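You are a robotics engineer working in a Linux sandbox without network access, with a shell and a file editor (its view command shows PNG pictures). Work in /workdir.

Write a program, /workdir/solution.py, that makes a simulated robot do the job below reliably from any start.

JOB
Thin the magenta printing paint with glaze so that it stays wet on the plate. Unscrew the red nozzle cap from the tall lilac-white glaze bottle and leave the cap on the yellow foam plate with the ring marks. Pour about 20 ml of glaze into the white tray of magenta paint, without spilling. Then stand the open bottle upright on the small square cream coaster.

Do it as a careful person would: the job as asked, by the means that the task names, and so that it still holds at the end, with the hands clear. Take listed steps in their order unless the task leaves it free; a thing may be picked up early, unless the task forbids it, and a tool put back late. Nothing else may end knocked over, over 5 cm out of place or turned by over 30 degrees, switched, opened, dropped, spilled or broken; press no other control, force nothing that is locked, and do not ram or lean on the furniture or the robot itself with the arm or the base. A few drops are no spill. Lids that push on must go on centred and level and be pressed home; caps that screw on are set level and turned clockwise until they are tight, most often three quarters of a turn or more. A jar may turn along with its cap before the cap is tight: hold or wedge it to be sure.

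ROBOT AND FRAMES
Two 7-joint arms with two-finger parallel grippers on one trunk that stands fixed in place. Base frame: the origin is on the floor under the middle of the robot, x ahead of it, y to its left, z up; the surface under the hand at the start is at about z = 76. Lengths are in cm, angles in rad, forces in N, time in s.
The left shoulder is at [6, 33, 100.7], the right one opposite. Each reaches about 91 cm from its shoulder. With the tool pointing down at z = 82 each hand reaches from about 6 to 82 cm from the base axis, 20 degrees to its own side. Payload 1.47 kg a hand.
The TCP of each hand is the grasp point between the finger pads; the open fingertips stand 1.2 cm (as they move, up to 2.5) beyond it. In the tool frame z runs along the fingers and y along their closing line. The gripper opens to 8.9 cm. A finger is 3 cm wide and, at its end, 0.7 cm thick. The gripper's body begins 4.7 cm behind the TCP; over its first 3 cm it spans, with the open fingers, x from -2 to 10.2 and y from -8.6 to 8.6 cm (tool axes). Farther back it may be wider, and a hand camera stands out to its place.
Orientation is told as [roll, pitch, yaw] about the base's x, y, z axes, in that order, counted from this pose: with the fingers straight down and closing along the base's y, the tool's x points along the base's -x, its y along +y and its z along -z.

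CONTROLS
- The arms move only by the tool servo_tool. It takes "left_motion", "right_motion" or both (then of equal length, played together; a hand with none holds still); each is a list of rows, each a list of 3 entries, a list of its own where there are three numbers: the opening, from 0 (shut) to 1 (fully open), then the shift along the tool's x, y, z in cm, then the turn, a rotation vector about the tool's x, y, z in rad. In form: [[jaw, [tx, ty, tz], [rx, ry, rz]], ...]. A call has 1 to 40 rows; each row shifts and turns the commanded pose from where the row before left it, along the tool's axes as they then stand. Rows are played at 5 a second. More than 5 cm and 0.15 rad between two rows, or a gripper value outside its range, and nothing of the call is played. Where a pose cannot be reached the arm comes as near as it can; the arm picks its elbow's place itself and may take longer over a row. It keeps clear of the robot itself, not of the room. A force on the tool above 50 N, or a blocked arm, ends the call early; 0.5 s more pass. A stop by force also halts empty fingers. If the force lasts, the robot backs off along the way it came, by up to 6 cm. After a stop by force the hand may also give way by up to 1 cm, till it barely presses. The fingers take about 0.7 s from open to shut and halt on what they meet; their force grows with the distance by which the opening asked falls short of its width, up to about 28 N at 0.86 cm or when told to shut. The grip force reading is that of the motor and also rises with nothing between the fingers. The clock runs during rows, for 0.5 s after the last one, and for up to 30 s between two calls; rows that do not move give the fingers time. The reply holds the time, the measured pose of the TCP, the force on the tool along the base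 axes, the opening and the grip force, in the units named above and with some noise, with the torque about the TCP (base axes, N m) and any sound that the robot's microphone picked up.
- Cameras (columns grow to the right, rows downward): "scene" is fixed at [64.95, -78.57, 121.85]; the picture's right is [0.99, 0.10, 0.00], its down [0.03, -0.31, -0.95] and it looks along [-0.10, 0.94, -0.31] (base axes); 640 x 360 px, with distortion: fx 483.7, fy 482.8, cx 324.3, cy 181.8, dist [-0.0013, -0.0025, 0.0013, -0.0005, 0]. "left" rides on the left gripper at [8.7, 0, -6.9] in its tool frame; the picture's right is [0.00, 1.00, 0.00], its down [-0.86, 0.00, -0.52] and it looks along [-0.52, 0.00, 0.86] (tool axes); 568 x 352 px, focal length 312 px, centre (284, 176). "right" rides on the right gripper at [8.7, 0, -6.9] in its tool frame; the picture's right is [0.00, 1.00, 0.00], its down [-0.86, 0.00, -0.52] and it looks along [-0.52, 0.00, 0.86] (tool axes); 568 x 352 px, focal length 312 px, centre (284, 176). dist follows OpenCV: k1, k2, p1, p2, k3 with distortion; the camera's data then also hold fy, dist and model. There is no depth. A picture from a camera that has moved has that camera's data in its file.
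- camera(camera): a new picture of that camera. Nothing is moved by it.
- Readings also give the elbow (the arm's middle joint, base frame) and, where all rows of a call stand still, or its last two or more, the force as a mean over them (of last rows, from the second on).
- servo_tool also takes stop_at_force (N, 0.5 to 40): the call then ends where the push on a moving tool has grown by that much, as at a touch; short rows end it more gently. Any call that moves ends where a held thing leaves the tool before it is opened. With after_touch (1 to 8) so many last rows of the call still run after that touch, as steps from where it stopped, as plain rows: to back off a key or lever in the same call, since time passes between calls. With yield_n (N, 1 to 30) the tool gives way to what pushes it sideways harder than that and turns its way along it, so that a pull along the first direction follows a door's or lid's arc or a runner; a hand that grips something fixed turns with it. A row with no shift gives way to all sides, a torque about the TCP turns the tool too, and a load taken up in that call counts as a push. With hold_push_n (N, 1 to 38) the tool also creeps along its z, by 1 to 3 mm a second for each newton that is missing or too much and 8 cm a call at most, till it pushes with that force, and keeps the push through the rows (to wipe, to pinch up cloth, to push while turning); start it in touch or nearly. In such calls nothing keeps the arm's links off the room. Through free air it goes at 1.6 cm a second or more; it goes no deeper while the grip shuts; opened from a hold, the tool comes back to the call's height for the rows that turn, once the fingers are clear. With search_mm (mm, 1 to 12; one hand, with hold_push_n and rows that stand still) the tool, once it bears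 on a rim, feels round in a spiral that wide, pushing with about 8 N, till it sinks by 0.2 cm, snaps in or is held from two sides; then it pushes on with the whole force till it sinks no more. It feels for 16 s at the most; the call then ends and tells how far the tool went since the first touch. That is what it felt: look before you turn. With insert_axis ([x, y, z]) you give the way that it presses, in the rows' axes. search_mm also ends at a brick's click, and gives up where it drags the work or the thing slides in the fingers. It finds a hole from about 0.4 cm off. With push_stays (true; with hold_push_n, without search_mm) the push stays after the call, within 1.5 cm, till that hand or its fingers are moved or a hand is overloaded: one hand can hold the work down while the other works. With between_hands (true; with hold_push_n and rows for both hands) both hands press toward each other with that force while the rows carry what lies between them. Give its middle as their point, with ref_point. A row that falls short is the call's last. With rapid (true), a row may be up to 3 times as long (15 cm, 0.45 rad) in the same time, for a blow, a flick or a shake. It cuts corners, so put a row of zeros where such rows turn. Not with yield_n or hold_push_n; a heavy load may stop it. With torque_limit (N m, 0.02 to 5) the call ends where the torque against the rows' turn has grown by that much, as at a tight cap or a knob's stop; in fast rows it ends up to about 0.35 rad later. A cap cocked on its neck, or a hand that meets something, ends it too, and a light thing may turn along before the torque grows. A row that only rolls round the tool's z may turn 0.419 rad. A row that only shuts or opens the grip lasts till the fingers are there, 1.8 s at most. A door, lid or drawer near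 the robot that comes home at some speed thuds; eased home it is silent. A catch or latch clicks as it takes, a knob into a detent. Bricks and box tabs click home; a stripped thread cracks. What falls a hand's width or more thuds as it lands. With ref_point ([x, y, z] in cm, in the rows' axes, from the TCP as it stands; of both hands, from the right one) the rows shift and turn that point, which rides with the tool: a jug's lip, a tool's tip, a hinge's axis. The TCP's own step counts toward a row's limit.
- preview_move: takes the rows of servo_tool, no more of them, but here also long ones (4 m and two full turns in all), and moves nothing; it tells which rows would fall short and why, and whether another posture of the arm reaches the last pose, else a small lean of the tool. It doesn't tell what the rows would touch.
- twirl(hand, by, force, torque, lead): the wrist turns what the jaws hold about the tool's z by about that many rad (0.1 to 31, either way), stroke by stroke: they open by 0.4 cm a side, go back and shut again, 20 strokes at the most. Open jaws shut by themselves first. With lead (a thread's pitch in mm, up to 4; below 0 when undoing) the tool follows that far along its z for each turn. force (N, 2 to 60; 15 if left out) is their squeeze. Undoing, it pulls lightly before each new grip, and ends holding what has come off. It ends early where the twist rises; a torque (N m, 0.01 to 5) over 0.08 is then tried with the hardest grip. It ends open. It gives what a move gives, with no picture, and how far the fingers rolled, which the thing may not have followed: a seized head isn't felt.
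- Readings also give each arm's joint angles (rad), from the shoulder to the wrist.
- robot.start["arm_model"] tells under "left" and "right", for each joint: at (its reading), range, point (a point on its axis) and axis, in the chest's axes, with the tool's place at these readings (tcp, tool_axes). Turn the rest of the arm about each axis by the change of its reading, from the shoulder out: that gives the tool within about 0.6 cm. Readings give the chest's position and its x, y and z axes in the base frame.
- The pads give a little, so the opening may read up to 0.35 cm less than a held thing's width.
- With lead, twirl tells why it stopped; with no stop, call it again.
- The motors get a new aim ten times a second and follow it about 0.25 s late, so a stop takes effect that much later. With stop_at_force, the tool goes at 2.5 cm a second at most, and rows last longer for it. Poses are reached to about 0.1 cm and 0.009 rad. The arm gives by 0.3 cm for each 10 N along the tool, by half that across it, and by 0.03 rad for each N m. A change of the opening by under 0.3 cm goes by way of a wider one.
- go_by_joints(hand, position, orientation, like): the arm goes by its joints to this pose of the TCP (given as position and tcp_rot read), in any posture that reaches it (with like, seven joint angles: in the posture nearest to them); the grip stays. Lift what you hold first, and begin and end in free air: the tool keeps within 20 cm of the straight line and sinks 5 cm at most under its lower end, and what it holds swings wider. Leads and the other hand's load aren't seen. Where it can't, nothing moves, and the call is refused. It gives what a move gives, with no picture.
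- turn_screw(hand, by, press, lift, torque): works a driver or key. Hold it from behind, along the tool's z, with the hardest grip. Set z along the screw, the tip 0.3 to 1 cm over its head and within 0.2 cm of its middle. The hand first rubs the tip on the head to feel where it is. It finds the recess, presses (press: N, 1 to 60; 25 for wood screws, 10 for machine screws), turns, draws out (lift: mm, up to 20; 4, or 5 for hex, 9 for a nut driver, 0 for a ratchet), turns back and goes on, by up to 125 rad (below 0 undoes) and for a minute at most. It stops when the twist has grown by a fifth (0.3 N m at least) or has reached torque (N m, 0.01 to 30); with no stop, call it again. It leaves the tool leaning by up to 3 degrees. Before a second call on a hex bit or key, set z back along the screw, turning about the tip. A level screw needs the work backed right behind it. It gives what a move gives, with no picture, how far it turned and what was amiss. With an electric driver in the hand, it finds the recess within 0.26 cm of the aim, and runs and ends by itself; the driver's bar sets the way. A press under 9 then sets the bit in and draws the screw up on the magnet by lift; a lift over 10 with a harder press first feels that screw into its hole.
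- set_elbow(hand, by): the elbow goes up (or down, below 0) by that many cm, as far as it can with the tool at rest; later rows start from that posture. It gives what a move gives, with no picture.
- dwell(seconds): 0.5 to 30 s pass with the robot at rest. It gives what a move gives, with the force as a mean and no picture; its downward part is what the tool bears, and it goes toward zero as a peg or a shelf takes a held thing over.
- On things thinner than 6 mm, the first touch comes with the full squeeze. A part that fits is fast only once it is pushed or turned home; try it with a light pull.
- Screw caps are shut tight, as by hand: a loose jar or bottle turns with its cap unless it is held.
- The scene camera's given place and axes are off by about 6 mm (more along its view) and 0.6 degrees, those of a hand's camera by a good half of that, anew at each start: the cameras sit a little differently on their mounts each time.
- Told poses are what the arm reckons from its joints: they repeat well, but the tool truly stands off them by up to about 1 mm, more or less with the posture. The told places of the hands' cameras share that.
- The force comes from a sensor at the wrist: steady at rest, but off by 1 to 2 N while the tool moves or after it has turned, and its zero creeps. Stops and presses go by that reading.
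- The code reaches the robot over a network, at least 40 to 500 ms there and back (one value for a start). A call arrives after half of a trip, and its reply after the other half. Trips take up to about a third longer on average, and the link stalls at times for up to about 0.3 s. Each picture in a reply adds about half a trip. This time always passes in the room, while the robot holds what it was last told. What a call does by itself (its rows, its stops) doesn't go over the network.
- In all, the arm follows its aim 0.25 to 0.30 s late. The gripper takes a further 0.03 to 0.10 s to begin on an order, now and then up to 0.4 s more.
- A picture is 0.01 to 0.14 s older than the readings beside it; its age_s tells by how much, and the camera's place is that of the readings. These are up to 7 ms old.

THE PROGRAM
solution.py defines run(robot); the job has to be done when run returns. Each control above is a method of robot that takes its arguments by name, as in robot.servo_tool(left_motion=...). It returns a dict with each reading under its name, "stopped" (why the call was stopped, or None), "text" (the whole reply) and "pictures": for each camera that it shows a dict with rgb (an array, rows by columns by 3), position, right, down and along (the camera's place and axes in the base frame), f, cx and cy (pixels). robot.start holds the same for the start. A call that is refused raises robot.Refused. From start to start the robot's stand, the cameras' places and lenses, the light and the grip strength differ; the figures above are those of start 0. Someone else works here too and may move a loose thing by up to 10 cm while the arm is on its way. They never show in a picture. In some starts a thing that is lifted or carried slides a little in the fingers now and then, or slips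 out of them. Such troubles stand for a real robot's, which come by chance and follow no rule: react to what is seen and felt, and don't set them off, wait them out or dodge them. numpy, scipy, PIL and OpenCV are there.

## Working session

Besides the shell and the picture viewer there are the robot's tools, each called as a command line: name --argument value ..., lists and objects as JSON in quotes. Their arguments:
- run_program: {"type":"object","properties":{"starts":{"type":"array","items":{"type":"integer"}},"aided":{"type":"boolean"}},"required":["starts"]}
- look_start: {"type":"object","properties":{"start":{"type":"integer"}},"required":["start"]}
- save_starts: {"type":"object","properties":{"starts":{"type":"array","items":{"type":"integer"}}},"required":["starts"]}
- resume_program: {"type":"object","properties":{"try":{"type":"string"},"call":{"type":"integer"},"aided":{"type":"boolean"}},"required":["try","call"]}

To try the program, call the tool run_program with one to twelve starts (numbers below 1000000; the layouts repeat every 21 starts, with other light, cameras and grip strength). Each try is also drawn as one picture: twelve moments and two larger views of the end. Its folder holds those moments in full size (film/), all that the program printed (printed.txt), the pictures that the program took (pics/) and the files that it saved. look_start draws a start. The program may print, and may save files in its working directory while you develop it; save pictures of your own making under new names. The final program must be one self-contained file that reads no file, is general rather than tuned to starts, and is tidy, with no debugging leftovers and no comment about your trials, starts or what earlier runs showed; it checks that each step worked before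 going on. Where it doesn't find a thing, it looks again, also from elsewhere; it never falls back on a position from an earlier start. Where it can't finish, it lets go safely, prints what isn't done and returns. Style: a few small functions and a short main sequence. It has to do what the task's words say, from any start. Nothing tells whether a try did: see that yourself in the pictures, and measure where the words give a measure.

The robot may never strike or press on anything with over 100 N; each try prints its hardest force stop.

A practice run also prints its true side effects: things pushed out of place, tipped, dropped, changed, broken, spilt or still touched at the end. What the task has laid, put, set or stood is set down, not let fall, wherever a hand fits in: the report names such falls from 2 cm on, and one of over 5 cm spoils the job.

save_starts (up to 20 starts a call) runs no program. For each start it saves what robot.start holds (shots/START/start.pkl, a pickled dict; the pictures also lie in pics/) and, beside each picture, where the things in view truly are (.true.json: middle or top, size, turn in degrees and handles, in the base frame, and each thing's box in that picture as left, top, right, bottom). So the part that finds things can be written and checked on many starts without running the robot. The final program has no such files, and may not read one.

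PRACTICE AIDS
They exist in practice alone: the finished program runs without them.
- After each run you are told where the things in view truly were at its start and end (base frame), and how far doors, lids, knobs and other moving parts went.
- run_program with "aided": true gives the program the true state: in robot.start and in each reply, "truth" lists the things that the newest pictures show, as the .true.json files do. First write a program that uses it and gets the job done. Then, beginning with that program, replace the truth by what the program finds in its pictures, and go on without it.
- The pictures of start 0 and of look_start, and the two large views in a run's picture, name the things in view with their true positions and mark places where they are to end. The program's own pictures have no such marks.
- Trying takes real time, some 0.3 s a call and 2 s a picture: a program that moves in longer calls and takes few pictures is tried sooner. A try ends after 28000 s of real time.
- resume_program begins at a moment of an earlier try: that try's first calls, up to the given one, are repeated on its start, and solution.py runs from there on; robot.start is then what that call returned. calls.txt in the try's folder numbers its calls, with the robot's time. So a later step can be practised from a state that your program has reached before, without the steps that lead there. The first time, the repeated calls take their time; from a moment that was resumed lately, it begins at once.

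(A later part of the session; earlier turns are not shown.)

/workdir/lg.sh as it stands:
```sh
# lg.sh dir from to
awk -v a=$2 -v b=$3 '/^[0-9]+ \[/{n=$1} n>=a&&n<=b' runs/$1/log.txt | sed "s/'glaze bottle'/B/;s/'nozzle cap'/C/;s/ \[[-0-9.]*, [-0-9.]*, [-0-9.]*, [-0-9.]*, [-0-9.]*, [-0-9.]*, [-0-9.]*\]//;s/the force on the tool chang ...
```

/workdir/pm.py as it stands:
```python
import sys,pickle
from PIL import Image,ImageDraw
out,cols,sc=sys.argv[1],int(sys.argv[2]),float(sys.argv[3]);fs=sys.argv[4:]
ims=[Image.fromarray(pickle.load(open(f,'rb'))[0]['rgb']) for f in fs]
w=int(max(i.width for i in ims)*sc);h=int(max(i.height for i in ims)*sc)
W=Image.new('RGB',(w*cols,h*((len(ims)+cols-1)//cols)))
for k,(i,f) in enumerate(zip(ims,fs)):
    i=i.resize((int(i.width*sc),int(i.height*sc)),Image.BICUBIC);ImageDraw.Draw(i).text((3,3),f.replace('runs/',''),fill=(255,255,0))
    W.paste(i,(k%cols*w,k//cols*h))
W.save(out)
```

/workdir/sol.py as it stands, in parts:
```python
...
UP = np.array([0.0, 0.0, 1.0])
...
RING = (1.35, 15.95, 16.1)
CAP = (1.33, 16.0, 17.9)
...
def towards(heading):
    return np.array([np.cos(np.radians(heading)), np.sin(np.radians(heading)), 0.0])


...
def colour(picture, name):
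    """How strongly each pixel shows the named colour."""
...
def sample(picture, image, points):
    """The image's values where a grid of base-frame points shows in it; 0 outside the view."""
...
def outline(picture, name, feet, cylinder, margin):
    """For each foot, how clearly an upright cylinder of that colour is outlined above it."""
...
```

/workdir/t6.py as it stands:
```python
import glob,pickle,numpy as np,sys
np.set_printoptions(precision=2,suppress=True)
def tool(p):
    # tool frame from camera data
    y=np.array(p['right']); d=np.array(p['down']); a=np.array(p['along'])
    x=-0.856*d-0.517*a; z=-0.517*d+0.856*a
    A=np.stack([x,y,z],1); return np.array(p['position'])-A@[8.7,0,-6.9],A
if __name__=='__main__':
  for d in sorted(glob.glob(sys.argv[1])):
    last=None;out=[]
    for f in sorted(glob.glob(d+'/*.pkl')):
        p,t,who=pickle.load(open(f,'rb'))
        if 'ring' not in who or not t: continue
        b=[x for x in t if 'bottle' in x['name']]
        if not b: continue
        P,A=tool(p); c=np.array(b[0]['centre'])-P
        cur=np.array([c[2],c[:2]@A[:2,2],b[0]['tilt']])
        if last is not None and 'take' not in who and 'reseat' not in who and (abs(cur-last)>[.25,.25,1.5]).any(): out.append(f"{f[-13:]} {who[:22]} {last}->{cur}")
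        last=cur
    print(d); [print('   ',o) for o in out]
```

```bash
cd /workdir && python3 pm.py /tmp/a.png 3 1.0 runs/013_start7/{013,019}_right.pkl runs/012_start6/{016,020,022}_left.pkl runs/012_start11/{013,037,070}_right.pkl runs/013_start14/013_right.pkl; sh lg.sh 013_start7 10 20 200; sh lg.sh 012_start6 12 22 200
```

```text
10 [23] F>take>search LOOK right [(B, [87.7, -6.7, 84.7], 0), (C, [87.7, -6.7, 93.7], 0)]
      find_bottle [87.2  -6.75 76.  ]
11 [25] F>take>move right 17.3 [86.94, -6.93, 87.07] [6.3, -0.4, 3.0] 8.88
12 [28] F>take>grip right 19.2 [86.94, -6.93, 87.09] [6.3, -1.0, 5.0] 4.72
13 [30] F>take>ring_height LOOK right [(B, [87.6, -6.5, 84.7], 0), (C, [87.6, -6.4, 93.8], 0)]
      ring_height 16.25 [87.19 -6.73 76.09]
14 [32] F>search LOOK left [(B, [87.6, -6.5, 84.7], 0), (C, [87.6, -6.4, 93.8], 0)]
      find_room [47.  -3.6 76. ]
15 [34] F>carry>lift>ring_height LOOK right [(B, [87.6, -6.5, 84.7], 0), (C, [87.6, -6.4, 93.8], 0)]
      ring_height 16.25 [87.19 -6.73 76.09]
16 [38] F>carry>lift>move right 22.9 [86.96, -6.89, 90.31] [6.3, -0.1, -0.4] 4.72
17 [39] F>carry>lift>ring_height LOOK right [(B, [87.6, -6.4, 88.0], 0), (C, [87.6, -6.3, 97.0], 0)]
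      ring_height 16.35 [87.18 -6.71 79.31]
18 [44] F>carry>move right 26.5 [73.67, -5.91, 90.63] [7.4, 0.2, 4.6] 4.72
19 [47] F>carry>lift>ring_height LOOK right [(B, [74.6, -5.0, 84.8], 6), (C, [73.8, -5.2, 93.8], 6)]
      ring_height 13.1 [73.85 -5.61 79.73]
20 [51] F>carry>lower>move right 28.9 [73.69, -5.85, 90.59] [0.4, -0.2, -0.6] 4.67 stopped in row 4 (right hand): TOUCH
12 [28] F>take>move left 16.6 [86.08, 5.13, 91.0] [-0.1, 0.4, -0.5] 8.89
13 [30] F>take>search LOOK left [(B, [87.7, 3.3, 84.7], 0), (C, [87.7, 3.3, 93.7], 0)]
      match_bottle (array([87.  ,  4.35, 76.  ]), np.float32(0.47367936))
      match_bottle (array([87.15,  4.2 , 76.  ]), np.float32(0.5234788))
14 [32] F>take>move left 18.6 [86.66, 4.56, 87.98] [0.0, -0.1, -0.3] 8.89
15 [36] F>take>grip left 20.7 [86.62, 4.55, 88.06] [-0.7, -0.1, 2.0] 4.6
16 [37] F>take>ring_height LOOK left [(B, [87.9, 3.4, 84.7], 0), (C, [87.9, 3.4, 93.8], 0)]
      ring_height 16.05 [87.02  4.24 76.06]
17 [38] F>search LOOK right [(B, [87.9, 3.4, 84.7], 0), (C, [87.9, 3.4, 93.8], 0)]
      find_room [46.2  4.2 76. ]
18 [39] F>carry>lift>ring_height LOOK left [(B, [87.9, 3.4, 84.7], 0), (C, [87.9, 3.4, 93.8], 0)]
      ring_height 16.05 [87.02  4.24 76.06]
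19 [44] F>carry>lift>move left 23.8 [86.66, 4.56, 91.4] [-0.2, 0.2, -3.1] 4.6
20 [46] F>carry>lift>ring_height LOOK left [(B, [88.4, 3.2, 84.9], 1), (C, [88.2, 3.1, 93.9], 1)]
      ring_height 14.0 [86.99  4.2  79.4 ]
21 [49] F>carry>lift>move left 25.5 [86.67, 4.59, 93.68] [0.1, 0.1, -0.4] 3.56
22 [51] F>carry>lift>ring_height LOOK left [(B, [88.1, 3.2, 84.7], 1), (C, [88.2, 3.2, 93.8], 1)]
      ring_height 12.1 [87.07  4.2  79.63]
```

View /tmp/a.png

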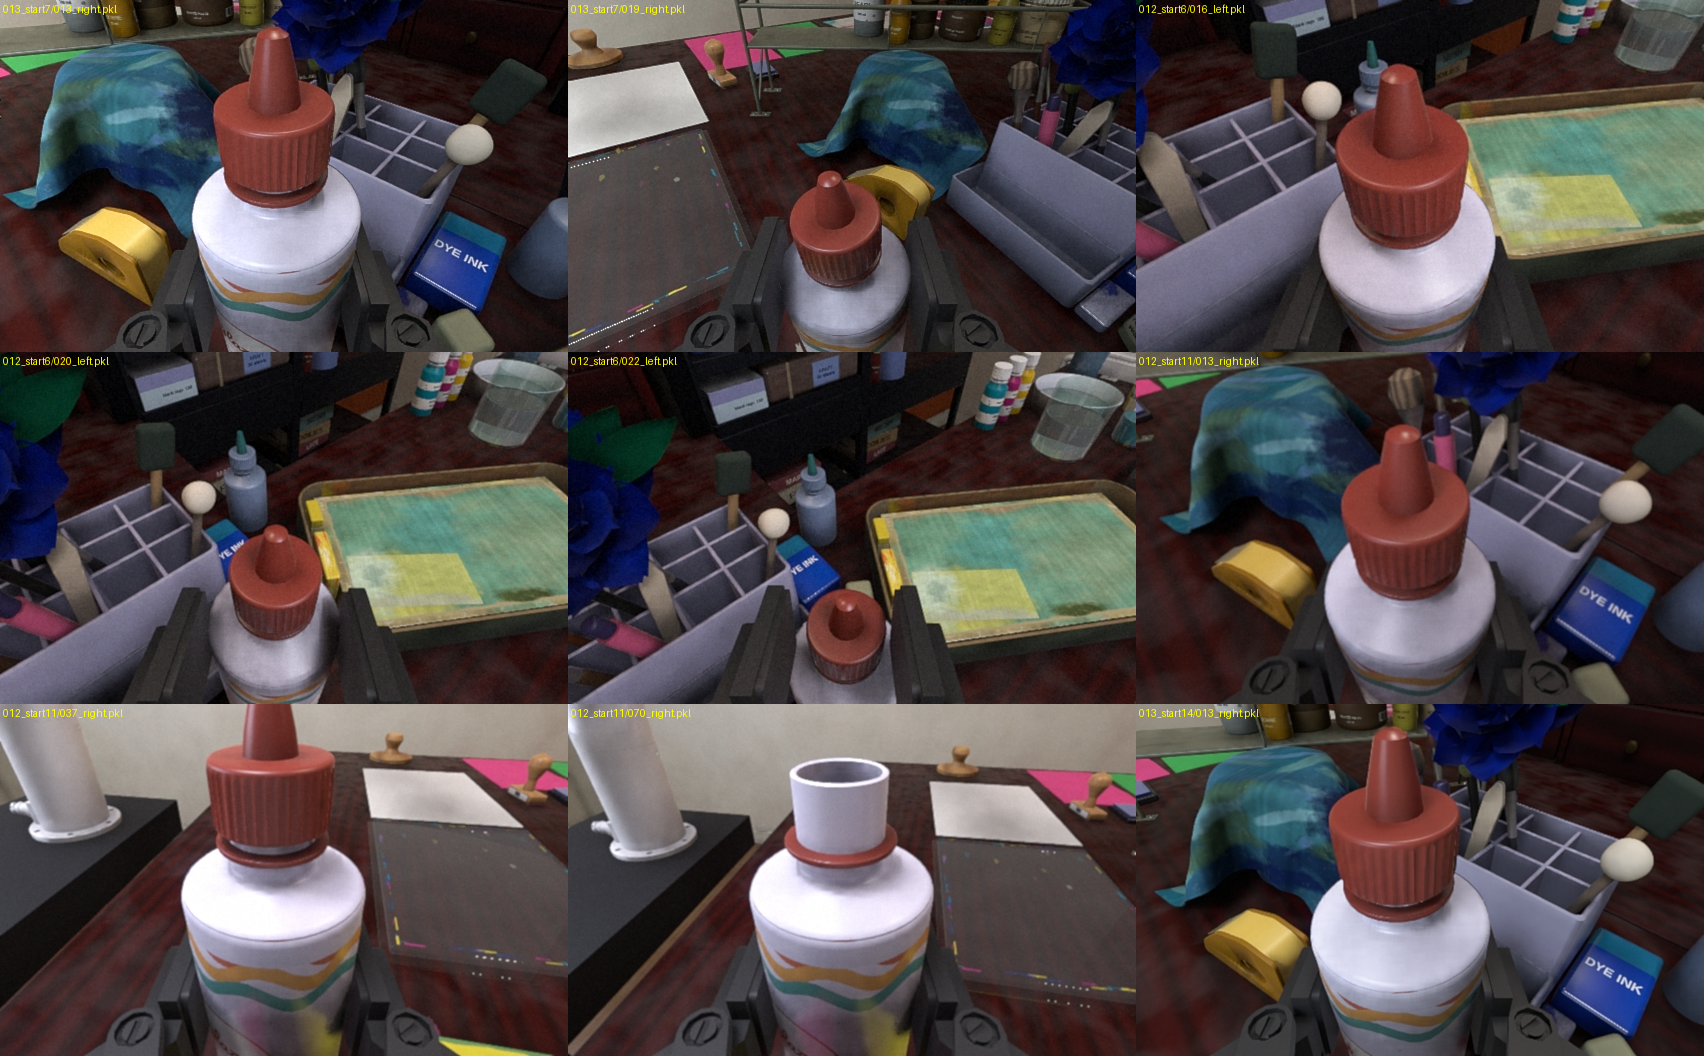

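```bash
cd /workdir && cat > t8.py <<'EOF'
import glob,pickle,numpy as np,sys,cv2,re
from sol import *
from t6 import tool
np.set_printoptions(precision=2,suppress=True,linewidth=200)
def feet_log(d):
    out={};n=0
    for l in open(d+'/log.txt'):
        m=re.match(r'(\d+) \[',l)
        if m:n=int(m[1])
        if l.strip().startswith('ring_height'): out[n]=np.array(l[l.index('[')+1:l.index(']')].split(),float)
    return out
def surface(capped):
    prof=[(2.4,14.3),(2.4,14.9),(1.3,15.45)]
    prof2=[(1.35,15.85),(1.35,16.1),(1.1,16.2),(1.1,17.4)] if not capped else [(1.35,15.85),(1.35,17.9),(0.6,17.9)]
    pts=[]
    for pr in (prof,prof2):
        for (r0,h0),(r1,h1) in zip(pr,pr[1:]):
            n=int(np.hypot(r1-r0,h1-h0)/.12)+1
            for k in np.linspace(0,1,n,endpoint=False):
                for a in range(90,271,15): pts.append((r0+k*(r1-r0))*towards(a)+(h0+k*(h1-h0))*UP)
    return np.array(pts)
def card():
    y,z=np.meshgrid(np.arange(-2.7,2.71,.15),np.arange(13.8,17.5,.15))
    keep=(abs(y)<1.7)|(z<15.8)
    return np.stack([0*y-.4,y,z],-1)[keep]
def ncc(a,b):
    a=a-a.mean(-1,keepdims=True);b=b-b.mean(-1,keepdims=True)
    return (a*b).sum(-1)/np.sqrt((a*a).sum(-1)*(b*b).sum(-1)+1e-6)
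ah,up=np.meshgrid(np.arange(-1.5,1.51,.1),np.arange(-6,.51,.1)); S=np.stack([ah,0*ah,up],-1).reshape(-1,3)
def model(p,foot,B,capped):
    best=(0,None)
    for y in np.arange(-.6,.61,.1):
        F=foot+(S+[0,y,0])@B.T
        f=np.sqrt((outline(p,'red',F[None],CAP,.2) if capped else outline(p,'red',F[None],RING,.15))*outline(p,'pale',F[None],(2.4,14,14.9),.2))[0]
        if f.max()>=best[0]: best=(f.max(),S[f.argmax()])
    return best
E=[]
for d in sorted(glob.glob(sys.argv[1])):
    FL=feet_log(d); last=None
    for f in sorted(glob.glob(d+'/*.pkl')):
        p,t,who=pickle.load(open(f,'rb'))
        if 'ring' not in who or not t: continue
        n=int(f.split('/')[-1][:3]); b=[x for x in t if 'bottle' in x['name']][0]
        capped=who.startswith(('fetch','unscrew'))
        P,A=tool(p); a=A[:,2]*[1,1,0]; a/=np.linalg.norm(a); B=np.stack([a,np.cross(UP,a),UP],1)
        c=B.T@(np.array(b['centre'])-P)
        pale=colour(p,'pale')
        if 'take' in who or 'reseat' in who or capped!=was:
            foot=B.T@(FL[n]-P); c0=c; was=capped
            pts=[surface(capped),card()]
            ref=[sample(p,pale,(P+(foot+q)@B.T)[None]) for q in pts]; m0=model(p,P+B@foot,B,capped)[1]
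            continue
        res=[]
        for q,r in zip(pts,ref):
            s=ncc(sample(p,pale,P+(foot+q+S[:,None])@B.T),r); res.append((s.max(),S[s.argmax()]))
        m=model(p,P+B@foot,B,capped); res.append((m[0],m[1]-m0))
        tr=c-c0; E.append([r[1]-tr for r in res])
        if tr[2]<-.4 or abs(np.array(E[-1])[:,2]).max()>.35: print(f[5:],'true',tr[[0,2]],b['tilt'],*['| %.2f %s'%(q,s[[0,2]]) for q,s in res])
E=np.array(E);print(E.std(0),abs(E).max(0))
EOF
time python3 t8.py 'runs/01[23]_*'
```

```text
012_start10/025_right.pkl true [-0.14 -0.61] 1 | 0.96 [-0.1 -0.6] | 0.89 [-0.2 -0.7] | 0.65 [-0.2 -0.5]
012_start10/027_right.pkl true [-0.05 -0.59] 1 | 0.96 [-0.1 -0.6] | 0.89 [-0.2 -0.7] | 0.66 [-0.2 -0.5]
012_start6/020_left.pkl true [ 0.51 -3.18] 1 | 0.77 [ 1.5 -5.8] | 0.73 [ 1.4 -5.9] | 0.39 [ 0.6 -3.5]
012_start6/022_left.pkl true [ 0.28 -5.61] 1 | 0.31 [ 0.3 -4.3] | 0.51 [-0.4 -6. ] | 0.34 [ 0.3 -6. ]
013_start14/017_right.pkl true [-0.1  -0.02] 0 | 0.89 [ 0.5 -0.8] | 0.94 [ 0. -0.] | 0.67 [0. 0.]
013_start14/021_right.pkl true [-0.15 -0.  ] 1 | 0.87 [ 0.6 -0.9] | 0.88 [ 0. -0.] | 0.66 [0.1 0. ]
013_start14/150_right.pkl true [-0.23 -1.45] 3 | 0.87 [-0.8 -0.8] | 0.85 [-0.8 -1.3] | 0.66 [-0.6 -1.5]
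013_start14/152_right.pkl true [-0.25 -1.43] 3 | 0.87 [-0.8 -0.9] | 0.89 [-0.7 -1.3] | 0.61 [-0.6 -1.5]
013_start14/154_right.pkl true [-0.31 -1.46] 3 | 0.89 [-0.8 -0.9] | 0.89 [-0.6 -1.4] | 0.63 [-0.6 -1.5]
013_start14/207_right.pkl true [ 0.09 -1.53] 0 | 0.94 [ 0.  -1.1] | 0.94 [ 0.  -1.3] | 0.62 [ 0.1 -1.5]
013_start14/209_right.pkl true [ 0.16 -1.52] 0 | 0.94 [ 0.  -1.1] | 0.94 [ 0.  -1.3] | 0.67 [ 0.2 -1.6]
013_start14/211_right.pkl true [ 0.16 -1.52] 0 | 0.94 [ 0.  -1.1] | 0.94 [ 0.  -1.3] | 0.63 [ 0.1 -1.5]
013_start14/213_right.pkl true [ 0.16 -1.52] 0 | 0.94 [ 0.  -1.1] | 0.94 [ 0.  -1.3] | 0.61 [ 0.1 -1.5]
013_start14/215_right.pkl true [-0.18 -2.83] 9 | 0.94 [ 0.8 -2.5] | 0.95 [ 0.8 -2.6] | 0.53 [ 0.9 -2.7]
013_start14/217_right.pkl true [-0.17 -2.83] 9 | 0.94 [ 0.8 -2.5] | 0.94 [ 0.8 -2.6] | 0.48 [ 0.8 -3.1]
013_start14/223_right.pkl true [-0.2  -2.88] 9 | 0.95 [ 0.8 -2.5] | 0.95 [ 0.8 -2.6] | 0.49 [ 0.9 -2.7]
013_start14/225_right.pkl true [-0.23 -2.83] 9 | 0.94 [ 0.8 -2.5] | 0.94 [ 0.8 -2.6] | 0.49 [ 0.8 -3.1]
013_start14/227_right.pkl true [-0.2  -2.82] 9 | 0.95 [ 0.8 -2.5] | 0.95 [ 0.8 -2.6] | 0.50 [ 0.9 -2.7]
013_start15/150_right.pkl true [-0.06 -0.46] 1 | 0.92 [-0.1 -0.4] | 0.93 [-0.2 -0.4] | 0.65 [ 0.1 -0.6]
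013_start15/154_right.pkl true [-0.08 -0.97] 2 | 0.87 [-0.3 -0.9] | 0.88 [-0.5 -0.7] | 0.70 [-0.2 -1.1]
013_start15/156_right.pkl true [-0.06 -0.91] 2 | 0.90 [-0.3 -0.9] | 0.88 [-0.5 -0.7] | 0.70 [-0.3 -1. ]
013_start15/209_right.pkl true [ 0.81 -0.98] 0 | 0.98 [ 0.7 -0.9] | 0.97 [ 0.7 -0.9] | 0.68 [ 0.8 -1. ]
013_start15/211_right.pkl true [ 0.77 -0.96] 0 | 0.98 [ 0.7 -0.9] | 0.97 [ 0.7 -0.9] | 0.69 [ 0.8 -1. ]
013_start15/213_right.pkl true [ 0.72 -1.02] 0 | 0.98 [ 0.7 -0.9] | 0.97 [ 0.7 -0.9] | 0.69 [ 0.8 -1. ]
013_start15/215_right.pkl true [ 0.73 -1.01] 0 | 0.98 [ 0.7 -0.9] | 0.97 [ 0.7 -0.9] | 0.68 [ 0.8 -1. ]
013_start15/217_right.pkl true [ 0.77 -0.99] 1 | 0.98 [ 0.8 -0.9] | 0.96 [ 0.7 -0.9] | 0.73 [ 1.1 -1.2]
013_start20/148_right.pkl true [-0.06 -0.44] 1 | 0.95 [-0.3 -0.4] | 0.92 [-0.3 -0.4] | 0.63 [-0.5 -0.3]
013_start20/150_right.pkl true [-0.09 -0.45] 2 | 0.94 [-0.3 -0.4] | 0.92 [-0.5 -0.3] | 0.68 [-0.4 -0.4]
013_start20/152_right.pkl true [-0.1  -0.45] 1 | 0.94 [-0.3 -0.4] | 0.92 [-0.3 -0.4] | 0.65 [-0.3 -0.5]
013_start20/154_right.pkl true [-0.1  -0.48] 1 | 0.94 [-0.3 -0.4] | 0.93 [-0.3 -0.4] | 0.66 [-0.4 -0.4]
013_start20/207_right.pkl true [ 0.5 -0.5] 0 | 0.97 [ 0.6 -0.5] | 0.97 [ 0.6 -0.5] | 0.66 [ 0.5 -0.5]
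013_start20/209_right.pkl true [ 0.77 -3.05] 0 | 0.86 [ 0.9 -3. ] | 0.78 [ 0.8 -3.2] | 0.58 [ 1.  -3.2]
013_start20/211_right.pkl true [ 0.77 -2.96] 0 | 0.85 [ 0.9 -3. ] | 0.78 [ 0.8 -3.2] | 0.60 [ 1.  -3.2]
013_start20/213_right.pkl true [ 0.72 -3.01] 1 | 0.85 [ 0.9 -3. ] | 0.78 [ 0.8 -3.2] | 0.63 [ 1.  -3.2]
013_start20/215_right.pkl true [ 0.71 -2.97] 0 | 0.85 [ 0.9 -3. ] | 0.78 [ 0.8 -3.2] | 0.59 [ 1.  -3.2]
013_start20/217_right.pkl true [ 0.72 -2.96] 0 | 0.85 [ 0.9 -3. ] | 0.78 [ 0.8 -3.2] | 0.60 [ 1.  -3.2]
013_start20/219_right.pkl true [ 0.74 -3.04] 0 | 0.87 [ 0.9 -3. ] | 0.80 [ 0.8 -3.1] | 0.64 [ 1.  -3.2]
013_start20/225_right.pkl true [ 0.7  -3.63] 1 | 0.82 [ 1.1 -4.3] | 0.74 [ 1.3 -5.1] | 0.55 [ 0.9 -4. ]
013_start20/227_right.pkl true [ 0.77 -3.52] 2 | 0.81 [ 1.1 -4.4] | 0.73 [ 1.3 -5.2] | 0.51 [ 0.9 -4. ]
013_start6/022_left.pkl true [-0.04  0.  ] 1 | 0.87 [ 1.  -1.3] | 0.85 [ 1.5 -1.7] | 0.73 [0. 0.]
013_start7/019_right.pkl true [ 0.46 -3.45] 6 | 0.75 [ 1.3 -5.8] | 0.84 [ 1.1 -5.9] | 0.38 [ 0.  -3.3]
013_start7/218_right.pkl true [ 0.5  -0.78] 1 | 0.98 [ 0.3 -0.7] | 0.95 [ 0.2 -0.6] | 0.65 [ 0.3 -0.8]
013_start7/220_right.pkl true [ 0.49 -0.8 ] 1 | 0.98 [ 0.3 -0.7] | 0.95 [ 0.2 -0.6] | 0.68 [ 0.3 -0.8]
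013_start7/222_right.pkl true [ 0.5  -0.83] 1 | 0.98 [ 0.3 -0.7] | 0.95 [ 0.1 -0.6] | 0.67 [ 0.2 -0.8]
013_start7/224_right.pkl true [ 0.5  -0.83] 1 | 0.98 [ 0.3 -0.7] | 0.95 [ 0.1 -0.6] | 0.68 [ 0.2 -0.8]
013_start7/226_right.pkl true [ 0.55 -0.8 ] 1 | 0.97 [ 0.3 -0.7] | 0.91 [ 0.1 -0.6] | 0.70 [ 0.4 -0.9]
[[0.2  0.06 0.27]
 [0.21 0.06 0.28]
 [0.19 0.06 0.1 ]] [[1.04 0.29 2.62]
 [1.54 0.29 2.72]
 [1.1  0.29 0.48]]
real	1m28.056s
user	1m20.628s
sys	0m7.083s
```

```bash
cd /workdir && for d in runs/01[23]_*; do echo $d; sh lg.sh ${d#runs/} 0 999 130 | grep "lower>" ; done | cut -c1-150 | head -120; sh lg.sh 013_start6 46 62 260
```

```text
runs/012_start1
24 [77] F>set_down>lower>move right 39.6 [46.9, -4.6, 87.93] [-0.1, -0.1, -0.1] 4.67 stopped in row 14 (right hand): TOUCH
49 [203] lay_cap>lower>move left 94.7 [62.07, -5.09, 80.18] [-0.2, 0.5, 0.3] 2.64 stopped in row 7 (left hand): TOUCH
71 [274] S>set_down>lower>move right 131.6 [40.11, 4.02, 86.84] [0.0, 0.0, -0.4] 4.64 stopped in row 13 (right hand): TOUCH
runs/012_start10
28 [65] F>set_down>lower>move right 29.3 [45.04, -0.4, 88.63] [-0.6, 0.5, -0.6] 4.55 stopped in row 13 (right hand): TOUCH
53 [166] lay_cap>lower>move left 71.4 [62.24, -0.98, 79.25] [-0.1, 0.2, 0.1] 2.65 stopped in row 10 (left hand): TOUCH
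73 [220] S>set_down>lower>move right 95.0 [40.45, 8.77, 86.76] [-0.1, 0.0, -0.3] 4.55 stopped in row 13 (right hand): TOUCH
runs/012_start11
26 [63] F>set_down>lower>move right 30.0 [45.11, -0.45, 88.06] [-0.2, 0.0, -0.2] 4.65 stopped in row 13 (right hand): TOUCH
51 [161] lay_cap>lower>move left 73.5 [61.95, -0.35, 79.32] [0.0, 0.4, 1.0] 2.64 stopped in row 10 (left hand): TOUCH
73 [215] S>set_down>lower>move right 99.7 [40.12, 9.34, 86.79] [0.1, -0.1, -2.9] 4.65 stopped in row 13 (right hand): TOUCH
runs/012_start2
26 [73] F>set_down>lower>move right 35.1 [45.15, -0.49, 88.07] [0.2, 0.1, -0.2] 4.67 stopped in row 15 (right hand): TOUCH
51 [180] lay_cap>lower>move left 85.0 [62.29, -0.03, 79.28] [0.0, 0.4, 0.1] 2.64 stopped in row 10 (left hand): TOUCH
73 [239] S>set_down>lower>move right 115.4 [40.46, 8.97, 86.87] [0.0, 0.0, -1.3] 4.64 stopped in row 13 (right hand): TOUCH
runs/012_start6
44 [115] F>set_down>lower>move left 55.4 [46.39, 4.67, 88.16] [-0.1, 0.0, -0.4] 4.6 stopped in row 14 (left hand): TOUCH
71 [217] lay_cap>lower>move left 107.2 [61.48, 4.31, 79.22] [0.0, -0.1, 0.4] 2.64 stopped in row 10 (left hand): TOUCH
91 [288] S>set_down>lower>move right 135.1 [40.42, 15.23, 86.79] [0.0, 0.2, -0.5] 4.64 stopped in row 13 (right hand): TOUCH
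runs/012_start7
26 [78] F>set_down>lower>move right 40.1 [47.09, -4.03, 88.04] [-0.3, -0.1, -0.1] 4.64 stopped in row 14 (right hand): TOUCH
51 [196] lay_cap>lower>move left 93.0 [61.47, -3.89, 79.28] [-0.1, 0.1, 0.6] 2.65 stopped in row 10 (left hand): TOUCH
runs/012_start8
26 [63] F>set_down>lower>move right 29.2 [45.1, -0.41, 87.99] [0.0, -0.4, 0.1] 4.62 stopped in row 13 (right hand): TOUCH
51 [167] lay_cap>lower>move left 72.8 [61.55, -0.05, 79.33] [-0.1, 0.3, 0.8] 2.63 stopped in row 10 (left hand): TOUCH
69 [217] S>set_down>lower>move right 96.5 [39.67, 9.52, 86.8] [-0.5, 0.3, -1.8] 4.62 stopped in row 13 (right hand): TOUCH
runs/012_start9
24 [67] F>set_down>lower>move right 32.3 [46.36, -3.72, 88.05] [0.3, 0.4, -0.4] 4.72 stopped in row 13 (right hand): TOUCH
49 [174] lay_cap>lower>move left 80.5 [61.1, -3.97, 79.32] [-0.4, -0.3, 0.6] 2.59 stopped in row 10 (left hand): TOUCH
71 [235] S>set_down>lower>move right 111.5 [39.97, 5.06, 86.81] [-0.2, 0.0, -0.7] 4.72 stopped in row 13 (right hand): TOUCH
runs/013_start10
26 [60] F>set_down>lower>move right 28.3 [45.04, -0.31, 87.02] [0.4, -0.3, -0.1] 4.65 stopped in row 13 (right hand): TOUCH
55 [173] lay_cap>lower>move left 75.4 [62.11, -0.07, 79.22] [-0.2, -0.5, 0.7] 2.6 stopped in row 10 (left hand): TOUCH
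155 [879] pour_glaze>set_down>lower>move right 210.7 [45.03, -0.31, 86.71] [-0.2, -0.6, -0.7] 4.55 stopped in row 13 (right hand):
216 [1092] S>set_down>lower>move right 309.2 [40.47, 9.14, 86.99] [0.0, 0.1, -0.7] 4.6 stopped in row 11 (right hand): TOUCH
runs/013_start12
26 [64] F>set_down>lower>move right 34.3 [45.07, -0.21, 86.87] [0.3, 0.3, -0.7] 4.64 stopped in row 14 (right hand): TOUCH
55 [182] lay_cap>lower>move left 86.5 [61.52, -0.02, 79.28] [0.2, 0.5, 0.5] 2.6 stopped in row 10 (left hand): TOUCH
151 [1136] pour_glaze>set_down>lower>move right 241.6 [45.13, -0.26, 86.52] [0.1, -0.1, -0.2] 4.55 stopped in row 13 (right hand):
212 [1331] S>set_down>lower>move right 352.1 [40.26, 9.8, 86.76] [-0.4, 0.0, -0.3] 4.55 stopped in row 12 (right hand): TOUCH
runs/013_start13
26 [62] F>set_down>lower>move right 30.7 [45.03, -0.31, 87.01] [0.0, 0.2, -0.3] 4.64 stopped in row 14 (right hand): TOUCH
55 [165] lay_cap>lower>move left 78.8 [61.69, 0.05, 79.29] [-0.6, 0.1, 0.6] 2.65 stopped in row 10 (left hand): TOUCH
155 [958] pour_glaze>set_down>lower>move right 221.6 [45.12, -0.29, 86.57] [-0.3, 0.4, -0.3] 4.56 stopped in row 13 (right hand): 
216 [1152] S>set_down>lower>move right 324.4 [40.22, 9.78, 86.89] [-0.2, -0.2, -0.8] 4.6 stopped in row 12 (right hand): TOUCH
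runs/013_start14
26 [66] F>set_down>lower>move right 34.4 [45.01, -0.24, 87.11] [0.0, -0.1, -0.5] 4.62 stopped in row 13 (right hand): TOUCH
55 [182] lay_cap>lower>move left 86.2 [61.14, -0.04, 79.36] [-0.3, 0.6, 0.4] 2.59 stopped in row 10 (left hand): TOUCH
155 [1122] pour_glaze>set_down>lower>move right 243.7 [45.04, -0.28, 88.47] [-0.3, 0.1, 0.0] 4.55 stopped in row 12 (right hand): 
218 [1468] S>set_down>lower>move right 356.0 [40.5, 10.27, 89.8] [-0.1, -0.2, -0.5] 4.59 stopped in row 10 (right hand): TOUCH
219 [1471] S>set_down>lower>move right 357.5 [40.5, 10.28, 89.8] [-0.3, 0.0, 0.3] 4.59 stopped in row 4 (right hand): TOUCH
220 [1473] S>set_down>lower>move right 358.9 [40.5, 10.27, 89.8] [-0.1, 0.2, 0.4] 4.59 stopped in row 4 (right hand): TOUCH
228 [1500] let_go>put_down>lower>move right 368.1 [45.1, -0.28, 91.0] [-0.6, 0.0, -1.9] 4.59 stopped in row 6 (right hand): TOUCH
229 [1505] let_go>put_down>lower>move right 369.6 [45.1, -0.25, 91.0] [-0.8, -0.1, -0.3] 4.59 stopped in row 4 (right hand): TOUCH
230 [1510] let_go>put_down>lower>move right 371.2 [45.05, -0.23, 90.97] [-0.7, 0.0, -0.5] 4.55 stopped in row 4 (right hand): TOUC
runs/013_start15
26 [67] F>set_down>lower>move right 33.9 [45.09, -0.23, 87.03] [0.0, 0.0, -0.5] 4.64 stopped in row 14 (right hand): TOUCH
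55 [186] lay_cap>lower>move left 86.3 [61.53, -0.07, 79.35] [0.1, 0.0, 0.8] 2.64 stopped in row 10 (left hand): TOUCH
157 [1073] pour_glaze>set_down>lower>move right 241.9 [45.08, -0.22, 87.48] [-0.1, 0.4, -0.3] 4.56 stopped in row 14 (right hand):
218 [1246] S>set_down>lower>move right 351.4 [40.51, 9.79, 87.78] [0.1, 0.5, -0.7] 4.6 stopped in row 11 (right hand): TOUCH
runs/013_start16
26 [60] F>set_down>lower>move right 29.8 [45.06, -0.25, 87.02] [0.0, 0.1, -1.0] 4.64 stopped in row 14 (right hand): TOUCH
55 [171] lay_cap>lower>move left 78.5 [61.88, 0.36, 79.25] [-0.2, -0.3, 0.3] 2.62 stopped in row 10 (left hand): TOUCH
151 [897] pour_glaze>set_down>lower>move right 220.1 [45.09, -0.31, 86.55] [0.3, 0.4, -0.4] 4.56 stopped in row 13 (right hand): T
212 [1104] S>set_down>lower>move right 323.8 [40.27, 9.47, 86.88] [0.2, 0.1, -0.9] 4.56 stopped in row 12 (right hand): TOUCH
runs/013_start17
26 [66] F>set_down>lower>move right 33.6 [45.09, -0.26, 86.97] [0.0, 0.2, -0.7] 4.68 stopped in row 14 (right hand): TOUCH
55 [180] lay_cap>lower>move left 85.5 [61.51, 0.01, 79.23] [-0.6, 0.3, 0.6] 2.59 stopped in row 10 (left hand): TOUCH
153 [1024] pour_glaze>set_down>lower>move right 237.8 [45.11, -0.37, 86.45] [-0.1, -0.4, -0.1] 4.57 stopped in row 13 (right hand)
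214 [1221] S>set_down>lower>move right 347.2 [40.03, 9.62, 86.74] [0.2, 0.4, -0.4] 4.57 stopped in row 12 (right hand): TOUCH
runs/013_start18
26 [64] F>set_down>lower>move right 31.7 [45.14, -0.26, 87.04] [-0.2, -0.1, -0.2] 4.67 stopped in row 13 (right hand): TOUCH
55 [174] lay_cap>lower>move left 81.5 [61.9, 0.0, 79.21] [0.5, 0.0, 0.8] 2.6 stopped in row 10 (left hand): TOUCH
155 [1012] pour_glaze>set_down>lower>move right 229.5 [45.16, -0.36, 86.54] [0.1, -0.1, -0.4] 4.55 stopped in row 14 (right hand):
216 [1204] S>set_down>lower>move right 335.8 [39.8, 9.55, 86.83] [0.0, 0.3, -0.9] 4.6 stopped in row 12 (right hand): TOUCH
runs/013_start19
26 [73] F>set_down>lower>move right 37.6 [45.09, -0.29, 86.91] [0.0, 0.2, -2.7] 4.63 stopped in row 14 (right hand): TOUCH
55 [200] lay_cap>lower>move left 93.7 [61.77, -0.5, 79.19] [0.0, -0.1, 1.1] 2.6 stopped in row 10 (left hand): TOUCH
149 [1069] pour_glaze>set_down>lower>move right 255.8 [45.11, -0.29, 86.43] [0.2, 0.3, -0.5] 4.56 stopped in row 13 (right hand): 
210 [1250] S>set_down>lower>move right 372.8 [40.22, 10.13, 86.72] [-0.2, 0.9, -0.4] 4.56 stopped in row 12 (right hand): TOUCH
runs/013_start20
26 [68] F>set_down>lower>move right 34.7 [45.12, -0.14, 87.11] [-0.3, -0.4, -0.2] 4.68 stopped in row 14 (right hand): TOUCH
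55 [185] lay_cap>lower>move left 87.2 [61.98, -0.54, 79.27] [-0.2, 0.1, 0.4] 2.6 stopped in row 10 (left hand): TOUCH
155 [1089] pour_glaze>set_down>lower>move right 244.8 [45.06, -0.36, 87.05] [-0.3, -0.2, -0.3] 4.56 stopped in row 14 (right hand)
220 [1272] S>set_down>lower>move right 359.1 [40.26, 9.42, 90.51] [0.1, 0.0, -2.5] 4.56 stopped in row 10 (right hand): TOUCH
221 [1275] S>set_down>lower>move right 360.6 [40.27, 9.46, 90.48] [-0.3, -0.3, -0.1] 4.56 stopped in row 4 (right hand): TOUCH
222 [1278] S>set_down>lower>move right 362.1 [40.24, 9.43, 90.48] [-0.2, 0.2, 0.0] 4.56 stopped in row 4 (right hand): TOUCH
228 [1292] let_go>put_down>lower>move right 369.1 [45.01, -0.2, 90.21] [-0.9, 0.3, 1.2] 4.56 stopped in row 4 (right hand): TOUCH
229 [1295] let_go>put_down>lower>move right 370.6 [45.06, -0.24, 90.21] [-0.4, 0.0, 0.9] 4.56 stopped in row 4 (right hand): TOUCH
230 [1299] let_go>put_down>lower>move right 372.1 [45.07, -0.23, 90.21] [-0.7, 0.2, 0.7] 4.56 stopped in row 4 (right hand): TOUCH
runs/013_start6
27 [74] F>set_down>lower>move left 36.4 [46.32, 4.48, 86.95] [0.3, -0.2, -0.1] 4.6 stopped in row 14 (left hand): TOUCH
55 [175] let_go>put_down>lower>move right 88.5 [45.63, 2.59, 86.52] [-0.3, -0.1, 0.1] 4.69 stopped in row 3 (right hand): TOUCH
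runs/013_start7
20 [51] F>carry>lower>move right 28.9 [73.69, -5.85, 90.59] [0.4, -0.2, -0.6] 4.67 stopped in row 4 (right hand): TOUCH
39 [111] F>set_down>lower>move right 57.9 [47.13, -3.86, 87.06] [-0.3, -0.1, -0.4] 4.56 stopped in row 13 (right hand): TOUCH
68 [247] lay_cap>lower>move left 115.9 [61.7, -5.39, 79.35] [0.1, 0.3, 0.4] 2.65 stopped in row 10 (left hand): TOUCH
164 [1153] pour_glaze>set_down>lower>move right 290.2 [47.04, -3.91, 86.86] [0.0, -0.1, -0.6] 4.56 stopped in row 14 (right hand):
227 [1397] S>set_down>lower>move right 414.3 [40.42, 4.6, 87.69] [-0.1, 0.1, -1.3] 4.56 stopped in row 11 (right hand): TOUCH
46 [126] unscrew_cap>reseat>move right 65.3 [45.6, 2.57, 86.51] [0.4, 0.0, -0.1] 6.05
47 [128] unscrew_cap>reseat>grip right 66.8 [45.64, 2.57, 86.52] [0.6, -0.2, -0.2] 4.69
48 [129] unscrew_cap>reseat>ring_height LOOK right [(B, [45.7, 2.8, 84.7], 0), (C, [45.6, 2.8, 93.8], 0)]
      ring_height 15.85 [45.58  2.85 76.02]
49 [133] unscrew_cap>move left 69.3 [45.48, 2.84, 94.88] [-0.1, -0.2, 0.4] 4.4
50 [151] unscrew_cap left 79.5 [45.63, 2.99, 95.75] [-0.3, -0.1, -0.1] 2.64 fingers rolled: -5.061 strokes: 2 stopped: it has come off its thread and is still held
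51 [158] unscrew_cap>move left 81.8 [45.61, 3.0, 99.71] [-0.3, -0.1, -0.2] 2.64
52 [163] unscrew_cap>roll left 84.0 [45.65, 3.0, 99.74] [0.1, -0.2, -0.2] 2.64
53 [170] lay_cap>move left 86.3 [62.71, 4.1, 93.85] [0.1, -0.2, -0.3] 0.0
54 [173] let_go>clear_left>move left 87.2 [62.7, 4.14, 93.82] [-0.1, 0.0, -0.1] 0.0 stopped in row 1 (left hand): the held thing left the tool; the commanded pose is now the measured one
55 [175] let_go>put_down>lower>move right 88.5 [45.63, 2.59, 86.52] [-0.3, -0.1, 0.1] 4.69 stopped in row 3 (right hand): TOUCH
56 [179] let_go>put_down>release>grip right 90.5 [45.65, 2.58, 86.52] [0.1, -0.1, -0.1] 8.84
57 [183] let_go>put_down>release>move right 92.4 [47.34, -7.36, 91.51] [0.1, 0.0, -0.1] 8.89
```

```bash
cd /workdir && for d in runs/01[23]_*; do echo $d $(grep find_coaster $d/log.txt | tail -1) $(grep "find_bottle\|match_bottle" $d/log.txt | tail -1); done; python3 - <<'EOF'
import pickle,glob
s=pickle.load(open(sorted(glob.glob('/workdir/shots/*/start.pkl'))[0],'rb'))
m=s['arm_model']['left']; print(m.keys() if isinstance(m,dict) else m); print(m)
EOF
sh lg.sh 013_start12 36 62 260;  awk '/^(38|41|47|50|51|55|60) /' runs/013_start12/log.txt | cut -c1-200
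```

```text
runs/012_start1 find_coaster [40.1 4.5 76. ] match_bottle (array([39.8 , 4.35, 76.3 ]), np.float32(0.307537))
runs/012_start10 find_coaster [40.3 9.3 76. ] match_bottle (array([40.2 , 9.75, 76.3 ]), np.float32(0.28310418))
runs/012_start11 find_coaster [40. 9.7 76. ] match_bottle (array([39.8 , 10.25, 76.3 ]), np.float32(0.35353976))
runs/012_start2 find_coaster [40.3 9.5 76. ] match_bottle (array([40.15, 9.7 , 76.3 ]), np.float32(0.31486866))
runs/012_start6 find_coaster [40.4 15.7 76. ] match_bottle (array([40. , 15.9, 76.3]), np.float32(0.40569046))
runs/012_start7 match_bottle (array([46.67, -3.43, 76. ]), np.float32(0.38249812))
runs/012_start8 find_coaster [39.7 10.1 76. ] match_bottle (array([39.5 , 10.35, 76.3 ]), np.float32(0.35682738))
runs/012_start9 find_coaster [39.9 5.5 76. ] match_bottle (array([39.8, 5. , 76.3]), np.float32(0.35862046))
runs/013_start10 find_coaster [40.4 9.3 76. ] find_bottle [40.2 10.1 76.3]
runs/013_start12 find_coaster [40.1 10.1 76. ] find_bottle [40.15 10.45 76.3 ]
runs/013_start13 find_coaster [40.1 10. 76. ] find_bottle [40.1 10.9 76.3]
runs/013_start14 find_coaster [40.3 10.5 76. ] find_bottle [44.95 -0.34 76.03]
runs/013_start15 find_coaster [40.3 10.1 76. ] find_bottle [40.1 10.65 76.3 ]
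runs/013_start16 find_coaster [40.1 9.7 76. ] find_bottle [40.15 10.65 76.3 ]
runs/013_start17 find_coaster [39.9 9.9 76. ] find_bottle [39.8 10.15 76.3 ]
runs/013_start18 find_coaster [39.7 9.8 76. ] find_bottle [39.6 10.5 76.3]
runs/013_start19 find_coaster [40.2 10.3 76. ] find_bottle [40.05 11.05 76.3 ]
runs/013_start20 find_coaster [40.1 9.7 76. ] find_bottle [44.85 0.05 76.07]
runs/013_start6 find_bottle [46.03 2.4 75.99]
runs/013_start7 find_coaster [40.3 4.9 76. ] find_bottle [39.95 5.45 76.3 ]
dict_keys(['at', 'range', 'point', 'axis', 'slides', 'tcp', 'tool_axes'])
{'at': [0.83531, -0.45588, -0.23405, 1.90817, -0.1035, 1.67709, -2.52741], 'range': [[-3.05433, 3.05433], [-2.02458, 2.05949], [-3.05433, 3.05433], [-0.05236, 3.15905], [-3.05433, 3.05433], [-1.65806, 3.10669], [-3.05433, 3.05433]], 'point': [[6.0, 33.0, 0.0], [6.0, 33.0, 0.0], [-2.65, 42.57, 26.31], [1.32, 39.98, 28.56], [28.95, 21.51, 39.88], [28.95, 21.51, 39.88], [35.18, 17.13, 30.19]], 'axis': [[0.0, 0.0, -1.0], [0.7415, 0.6709, 0.0], [0.2954, -0.3265, -0.8979], [0.5816, 0.8071, -0.1021], [-0.813, 0.5723, -0.107], [0.5756, 0.8178, 0.0006], [-0.001, 0.0, 1.0]], 'slides': [False, False, False, False, False, False, False], 'tcp': [35.19, 17.13, 15.21], 'tool_axes': [[-1.0, -0.0008, -0.001], [-0.0008, 1.0, 0.0], [0.001, 0.0, -1.0]]}
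36 [87] F>take>grip right 46.7 [45.3, -0.73, 86.51] [-0.2, -0.3, -0.1] 4.69
37 [88] F>take>ring_height LOOK right [(B, [45.2, -0.1, 84.7], 0), (C, [45.3, -0.1, 93.8], 0)]
      ring_height 16.1 [45.26 -0.42 76.01]
38 [98] unscrew_cap>move left 52.1 [45.24, -0.5, 100.97] [-3.9, 6.3, 3.1] 4.49
39 [101] unscrew_cap>search LOOK left [(B, [45.2, -0.1, 84.7], 0), (C, [45.3, -0.1, 93.8], 0)]
      find_bottle [45.11 -0.12 76.01]
40 [107] unscrew_cap>roll left 55.4 [45.24, -0.45, 100.97] [0.0, -0.2, 0.1] 4.49
41 [108] unscrew_cap>search LOOK left [(B, [45.2, -0.1, 84.7], 0), (C, [45.3, -0.1, 93.8], 0)]
      find_bottle [45.26 -0.22 76.01]
42 [111] unscrew_cap>reseat>grip right 57.3 [45.3, -0.73, 86.51] [-0.1, 0.1, 0.1] 6.01
43 [113] unscrew_cap>reseat>move right 58.5 [45.25, -0.48, 86.5] [0.0, 0.2, 0.0] 6.01
44 [115] unscrew_cap>reseat>grip right 60.0 [45.24, -0.5, 86.5] [-0.1, 0.1, -0.1] 4.64
45 [116] unscrew_cap>reseat>ring_height LOOK right [(B, [45.2, -0.1, 84.7], 0), (C, [45.2, -0.1, 93.7], 0)]
      ring_height 15.9 [45.21 -0.18 76.  ]
46 [120] unscrew_cap>move left 62.5 [45.21, -0.13, 94.81] [0.2, -0.3, 0.2] 4.49
47 [143] unscrew_cap left 73.0 [45.19, -0.09, 95.71] [-2.1, 3.7, 1.8] 2.6 fingers rolled: -5.061 strokes: 2 stopped: it has come off its thread and is still held
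48 [148] unscrew_cap>move left 75.3 [45.16, -0.07, 99.67] [-0.2, -0.2, -0.2] 2.6
49 [154] unscrew_cap>roll left 77.5 [45.18, -0.1, 99.69] [-2.2, 2.5, 1.3] 2.6
50 [161] lay_cap>move left 80.0 [61.54, -0.02, 94.01] [-1.8, 2.4, 1.7] 2.6
51 [164] lay_cap>search LOOK left [(B, [45.2, -0.1, 84.7], 0), (C, [61.5, 0.0, 92.9], 0)]
      find_room [61.5 -0.  76. ]
52 [169] lay_cap>move left 82.1 [61.44, -0.03, 84.96] [-2.4, 2.4, 1.2] 2.6
53 [171] lay_cap>search LOOK left [(B, [45.2, -0.1, 84.7], 0), (C, [61.4, 0.0, 83.9], 0)]
      find_room [61.5 -0.  76. ]
54 [175] lay_cap>move left 83.7 [61.53, -0.05, 81.49] [-2.1, 2.3, 1.3] 2.6
55 [182] lay_cap>lower>move left 86.5 [61.52, -0.02, 79.28] [0.2, 0.5, 0.5] 2.6 stopped in row 10 (left hand): TOUCH
56 [187] lay_cap>grip left 88.0 [61.52, -0.02, 79.29] [0.5, 0.3, -0.2] 4.51
57 [191] lay_cap>move left 89.8 [61.47, 0.03, 88.04] [0.0, 0.2, -0.1] 4.51
58 [192] lay_cap>search LOOK left [(B, [45.2, -0.1, 84.7], 0), (C, [61.5, 0.0, 78.2], 0)]
      find_cap [60.9 -0.  76. ]
59 [198] lay_cap>move left 92.4 [60.61, 8.94, 101.99] [0.2, 0.2, -0.1] 4.51
60 [210] lay_cap>draw_back>move left 97.6 [44.0, 23.95, 108.1] [1.4, -3.4, -5.8] 8.89
WEIGH [[-2.77 -2.54 -2.56 -2.64 -2.81 -2.53 -2.66 -2.64 -2.76 -2.63 -2.62 -2.47 -2.78 -2.74 -2.74 -2.61]
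 [ 0.    0.2   0.2   0.    0.    0.1   0.3   0.3   0.    0.1  -0.1  -0.1   0.1   0.3   0.2   0.  ]
 [ 0.02  0.13  0.2   0.02  0.13  0.05  0.29  0.23  0.03  0.03  0.1  -0.08  0.17  0.13  0.1   0.1 ]]
38 [98] unscrew_cap>move left 52.1 [45.24, -0.5, 100.97] [-3.9, 6.3, 3.1] 4.49 [0.014, 0.171, 0.75, 1.763, -0.12, 1.253, 0.794]
41 [108] unscrew_cap>search LOOK left [('glaze bottle', [45.2, -0.1, 84.7], 0), ('nozzle cap', [45.3, -0.1, 93.8], 0)]
47 [143] unscrew_cap left 73.0 [45.19, -0.09, 95.71] [-2.1, 3.7, 1.8] 2.6 [0.278, 0.166, 0.45, 1.888, -0.082, 1.103, 2.681] fingers rolled: -5.061 strokes: 2 stopped: it has come off its thread and is
50 [161] lay_cap>move left 80.0 [61.54, -0.02, 94.01] [-1.8, 2.4, 1.7] 2.6 [0.265, 0.684, 0.422, 1.206, -0.272, 1.3, 0.675]
51 [164] lay_cap>search LOOK left [('glaze bottle', [45.2, -0.1, 84.7], 0), ('nozzle cap', [61.5, 0.0, 92.9], 0)]
55 [182] lay_cap>lower>move left 86.5 [61.52, -0.02, 79.28] [0.2, 0.5, 0.5] 2.6 [0.253, 0.838, 0.398, 1.384, -0.353, 0.99, 0.726] stopped in row 10 (left hand): the force on the tool changed by as muc
60 [210] lay_cap>draw_back>move left 97.6 [44.0, 23.95, 108.1] [1.4, -3.4, -5.8] 8.89 [-0.281, -0.138, 0.009, 2.07, 0.84, 1.695, -2.124]
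```

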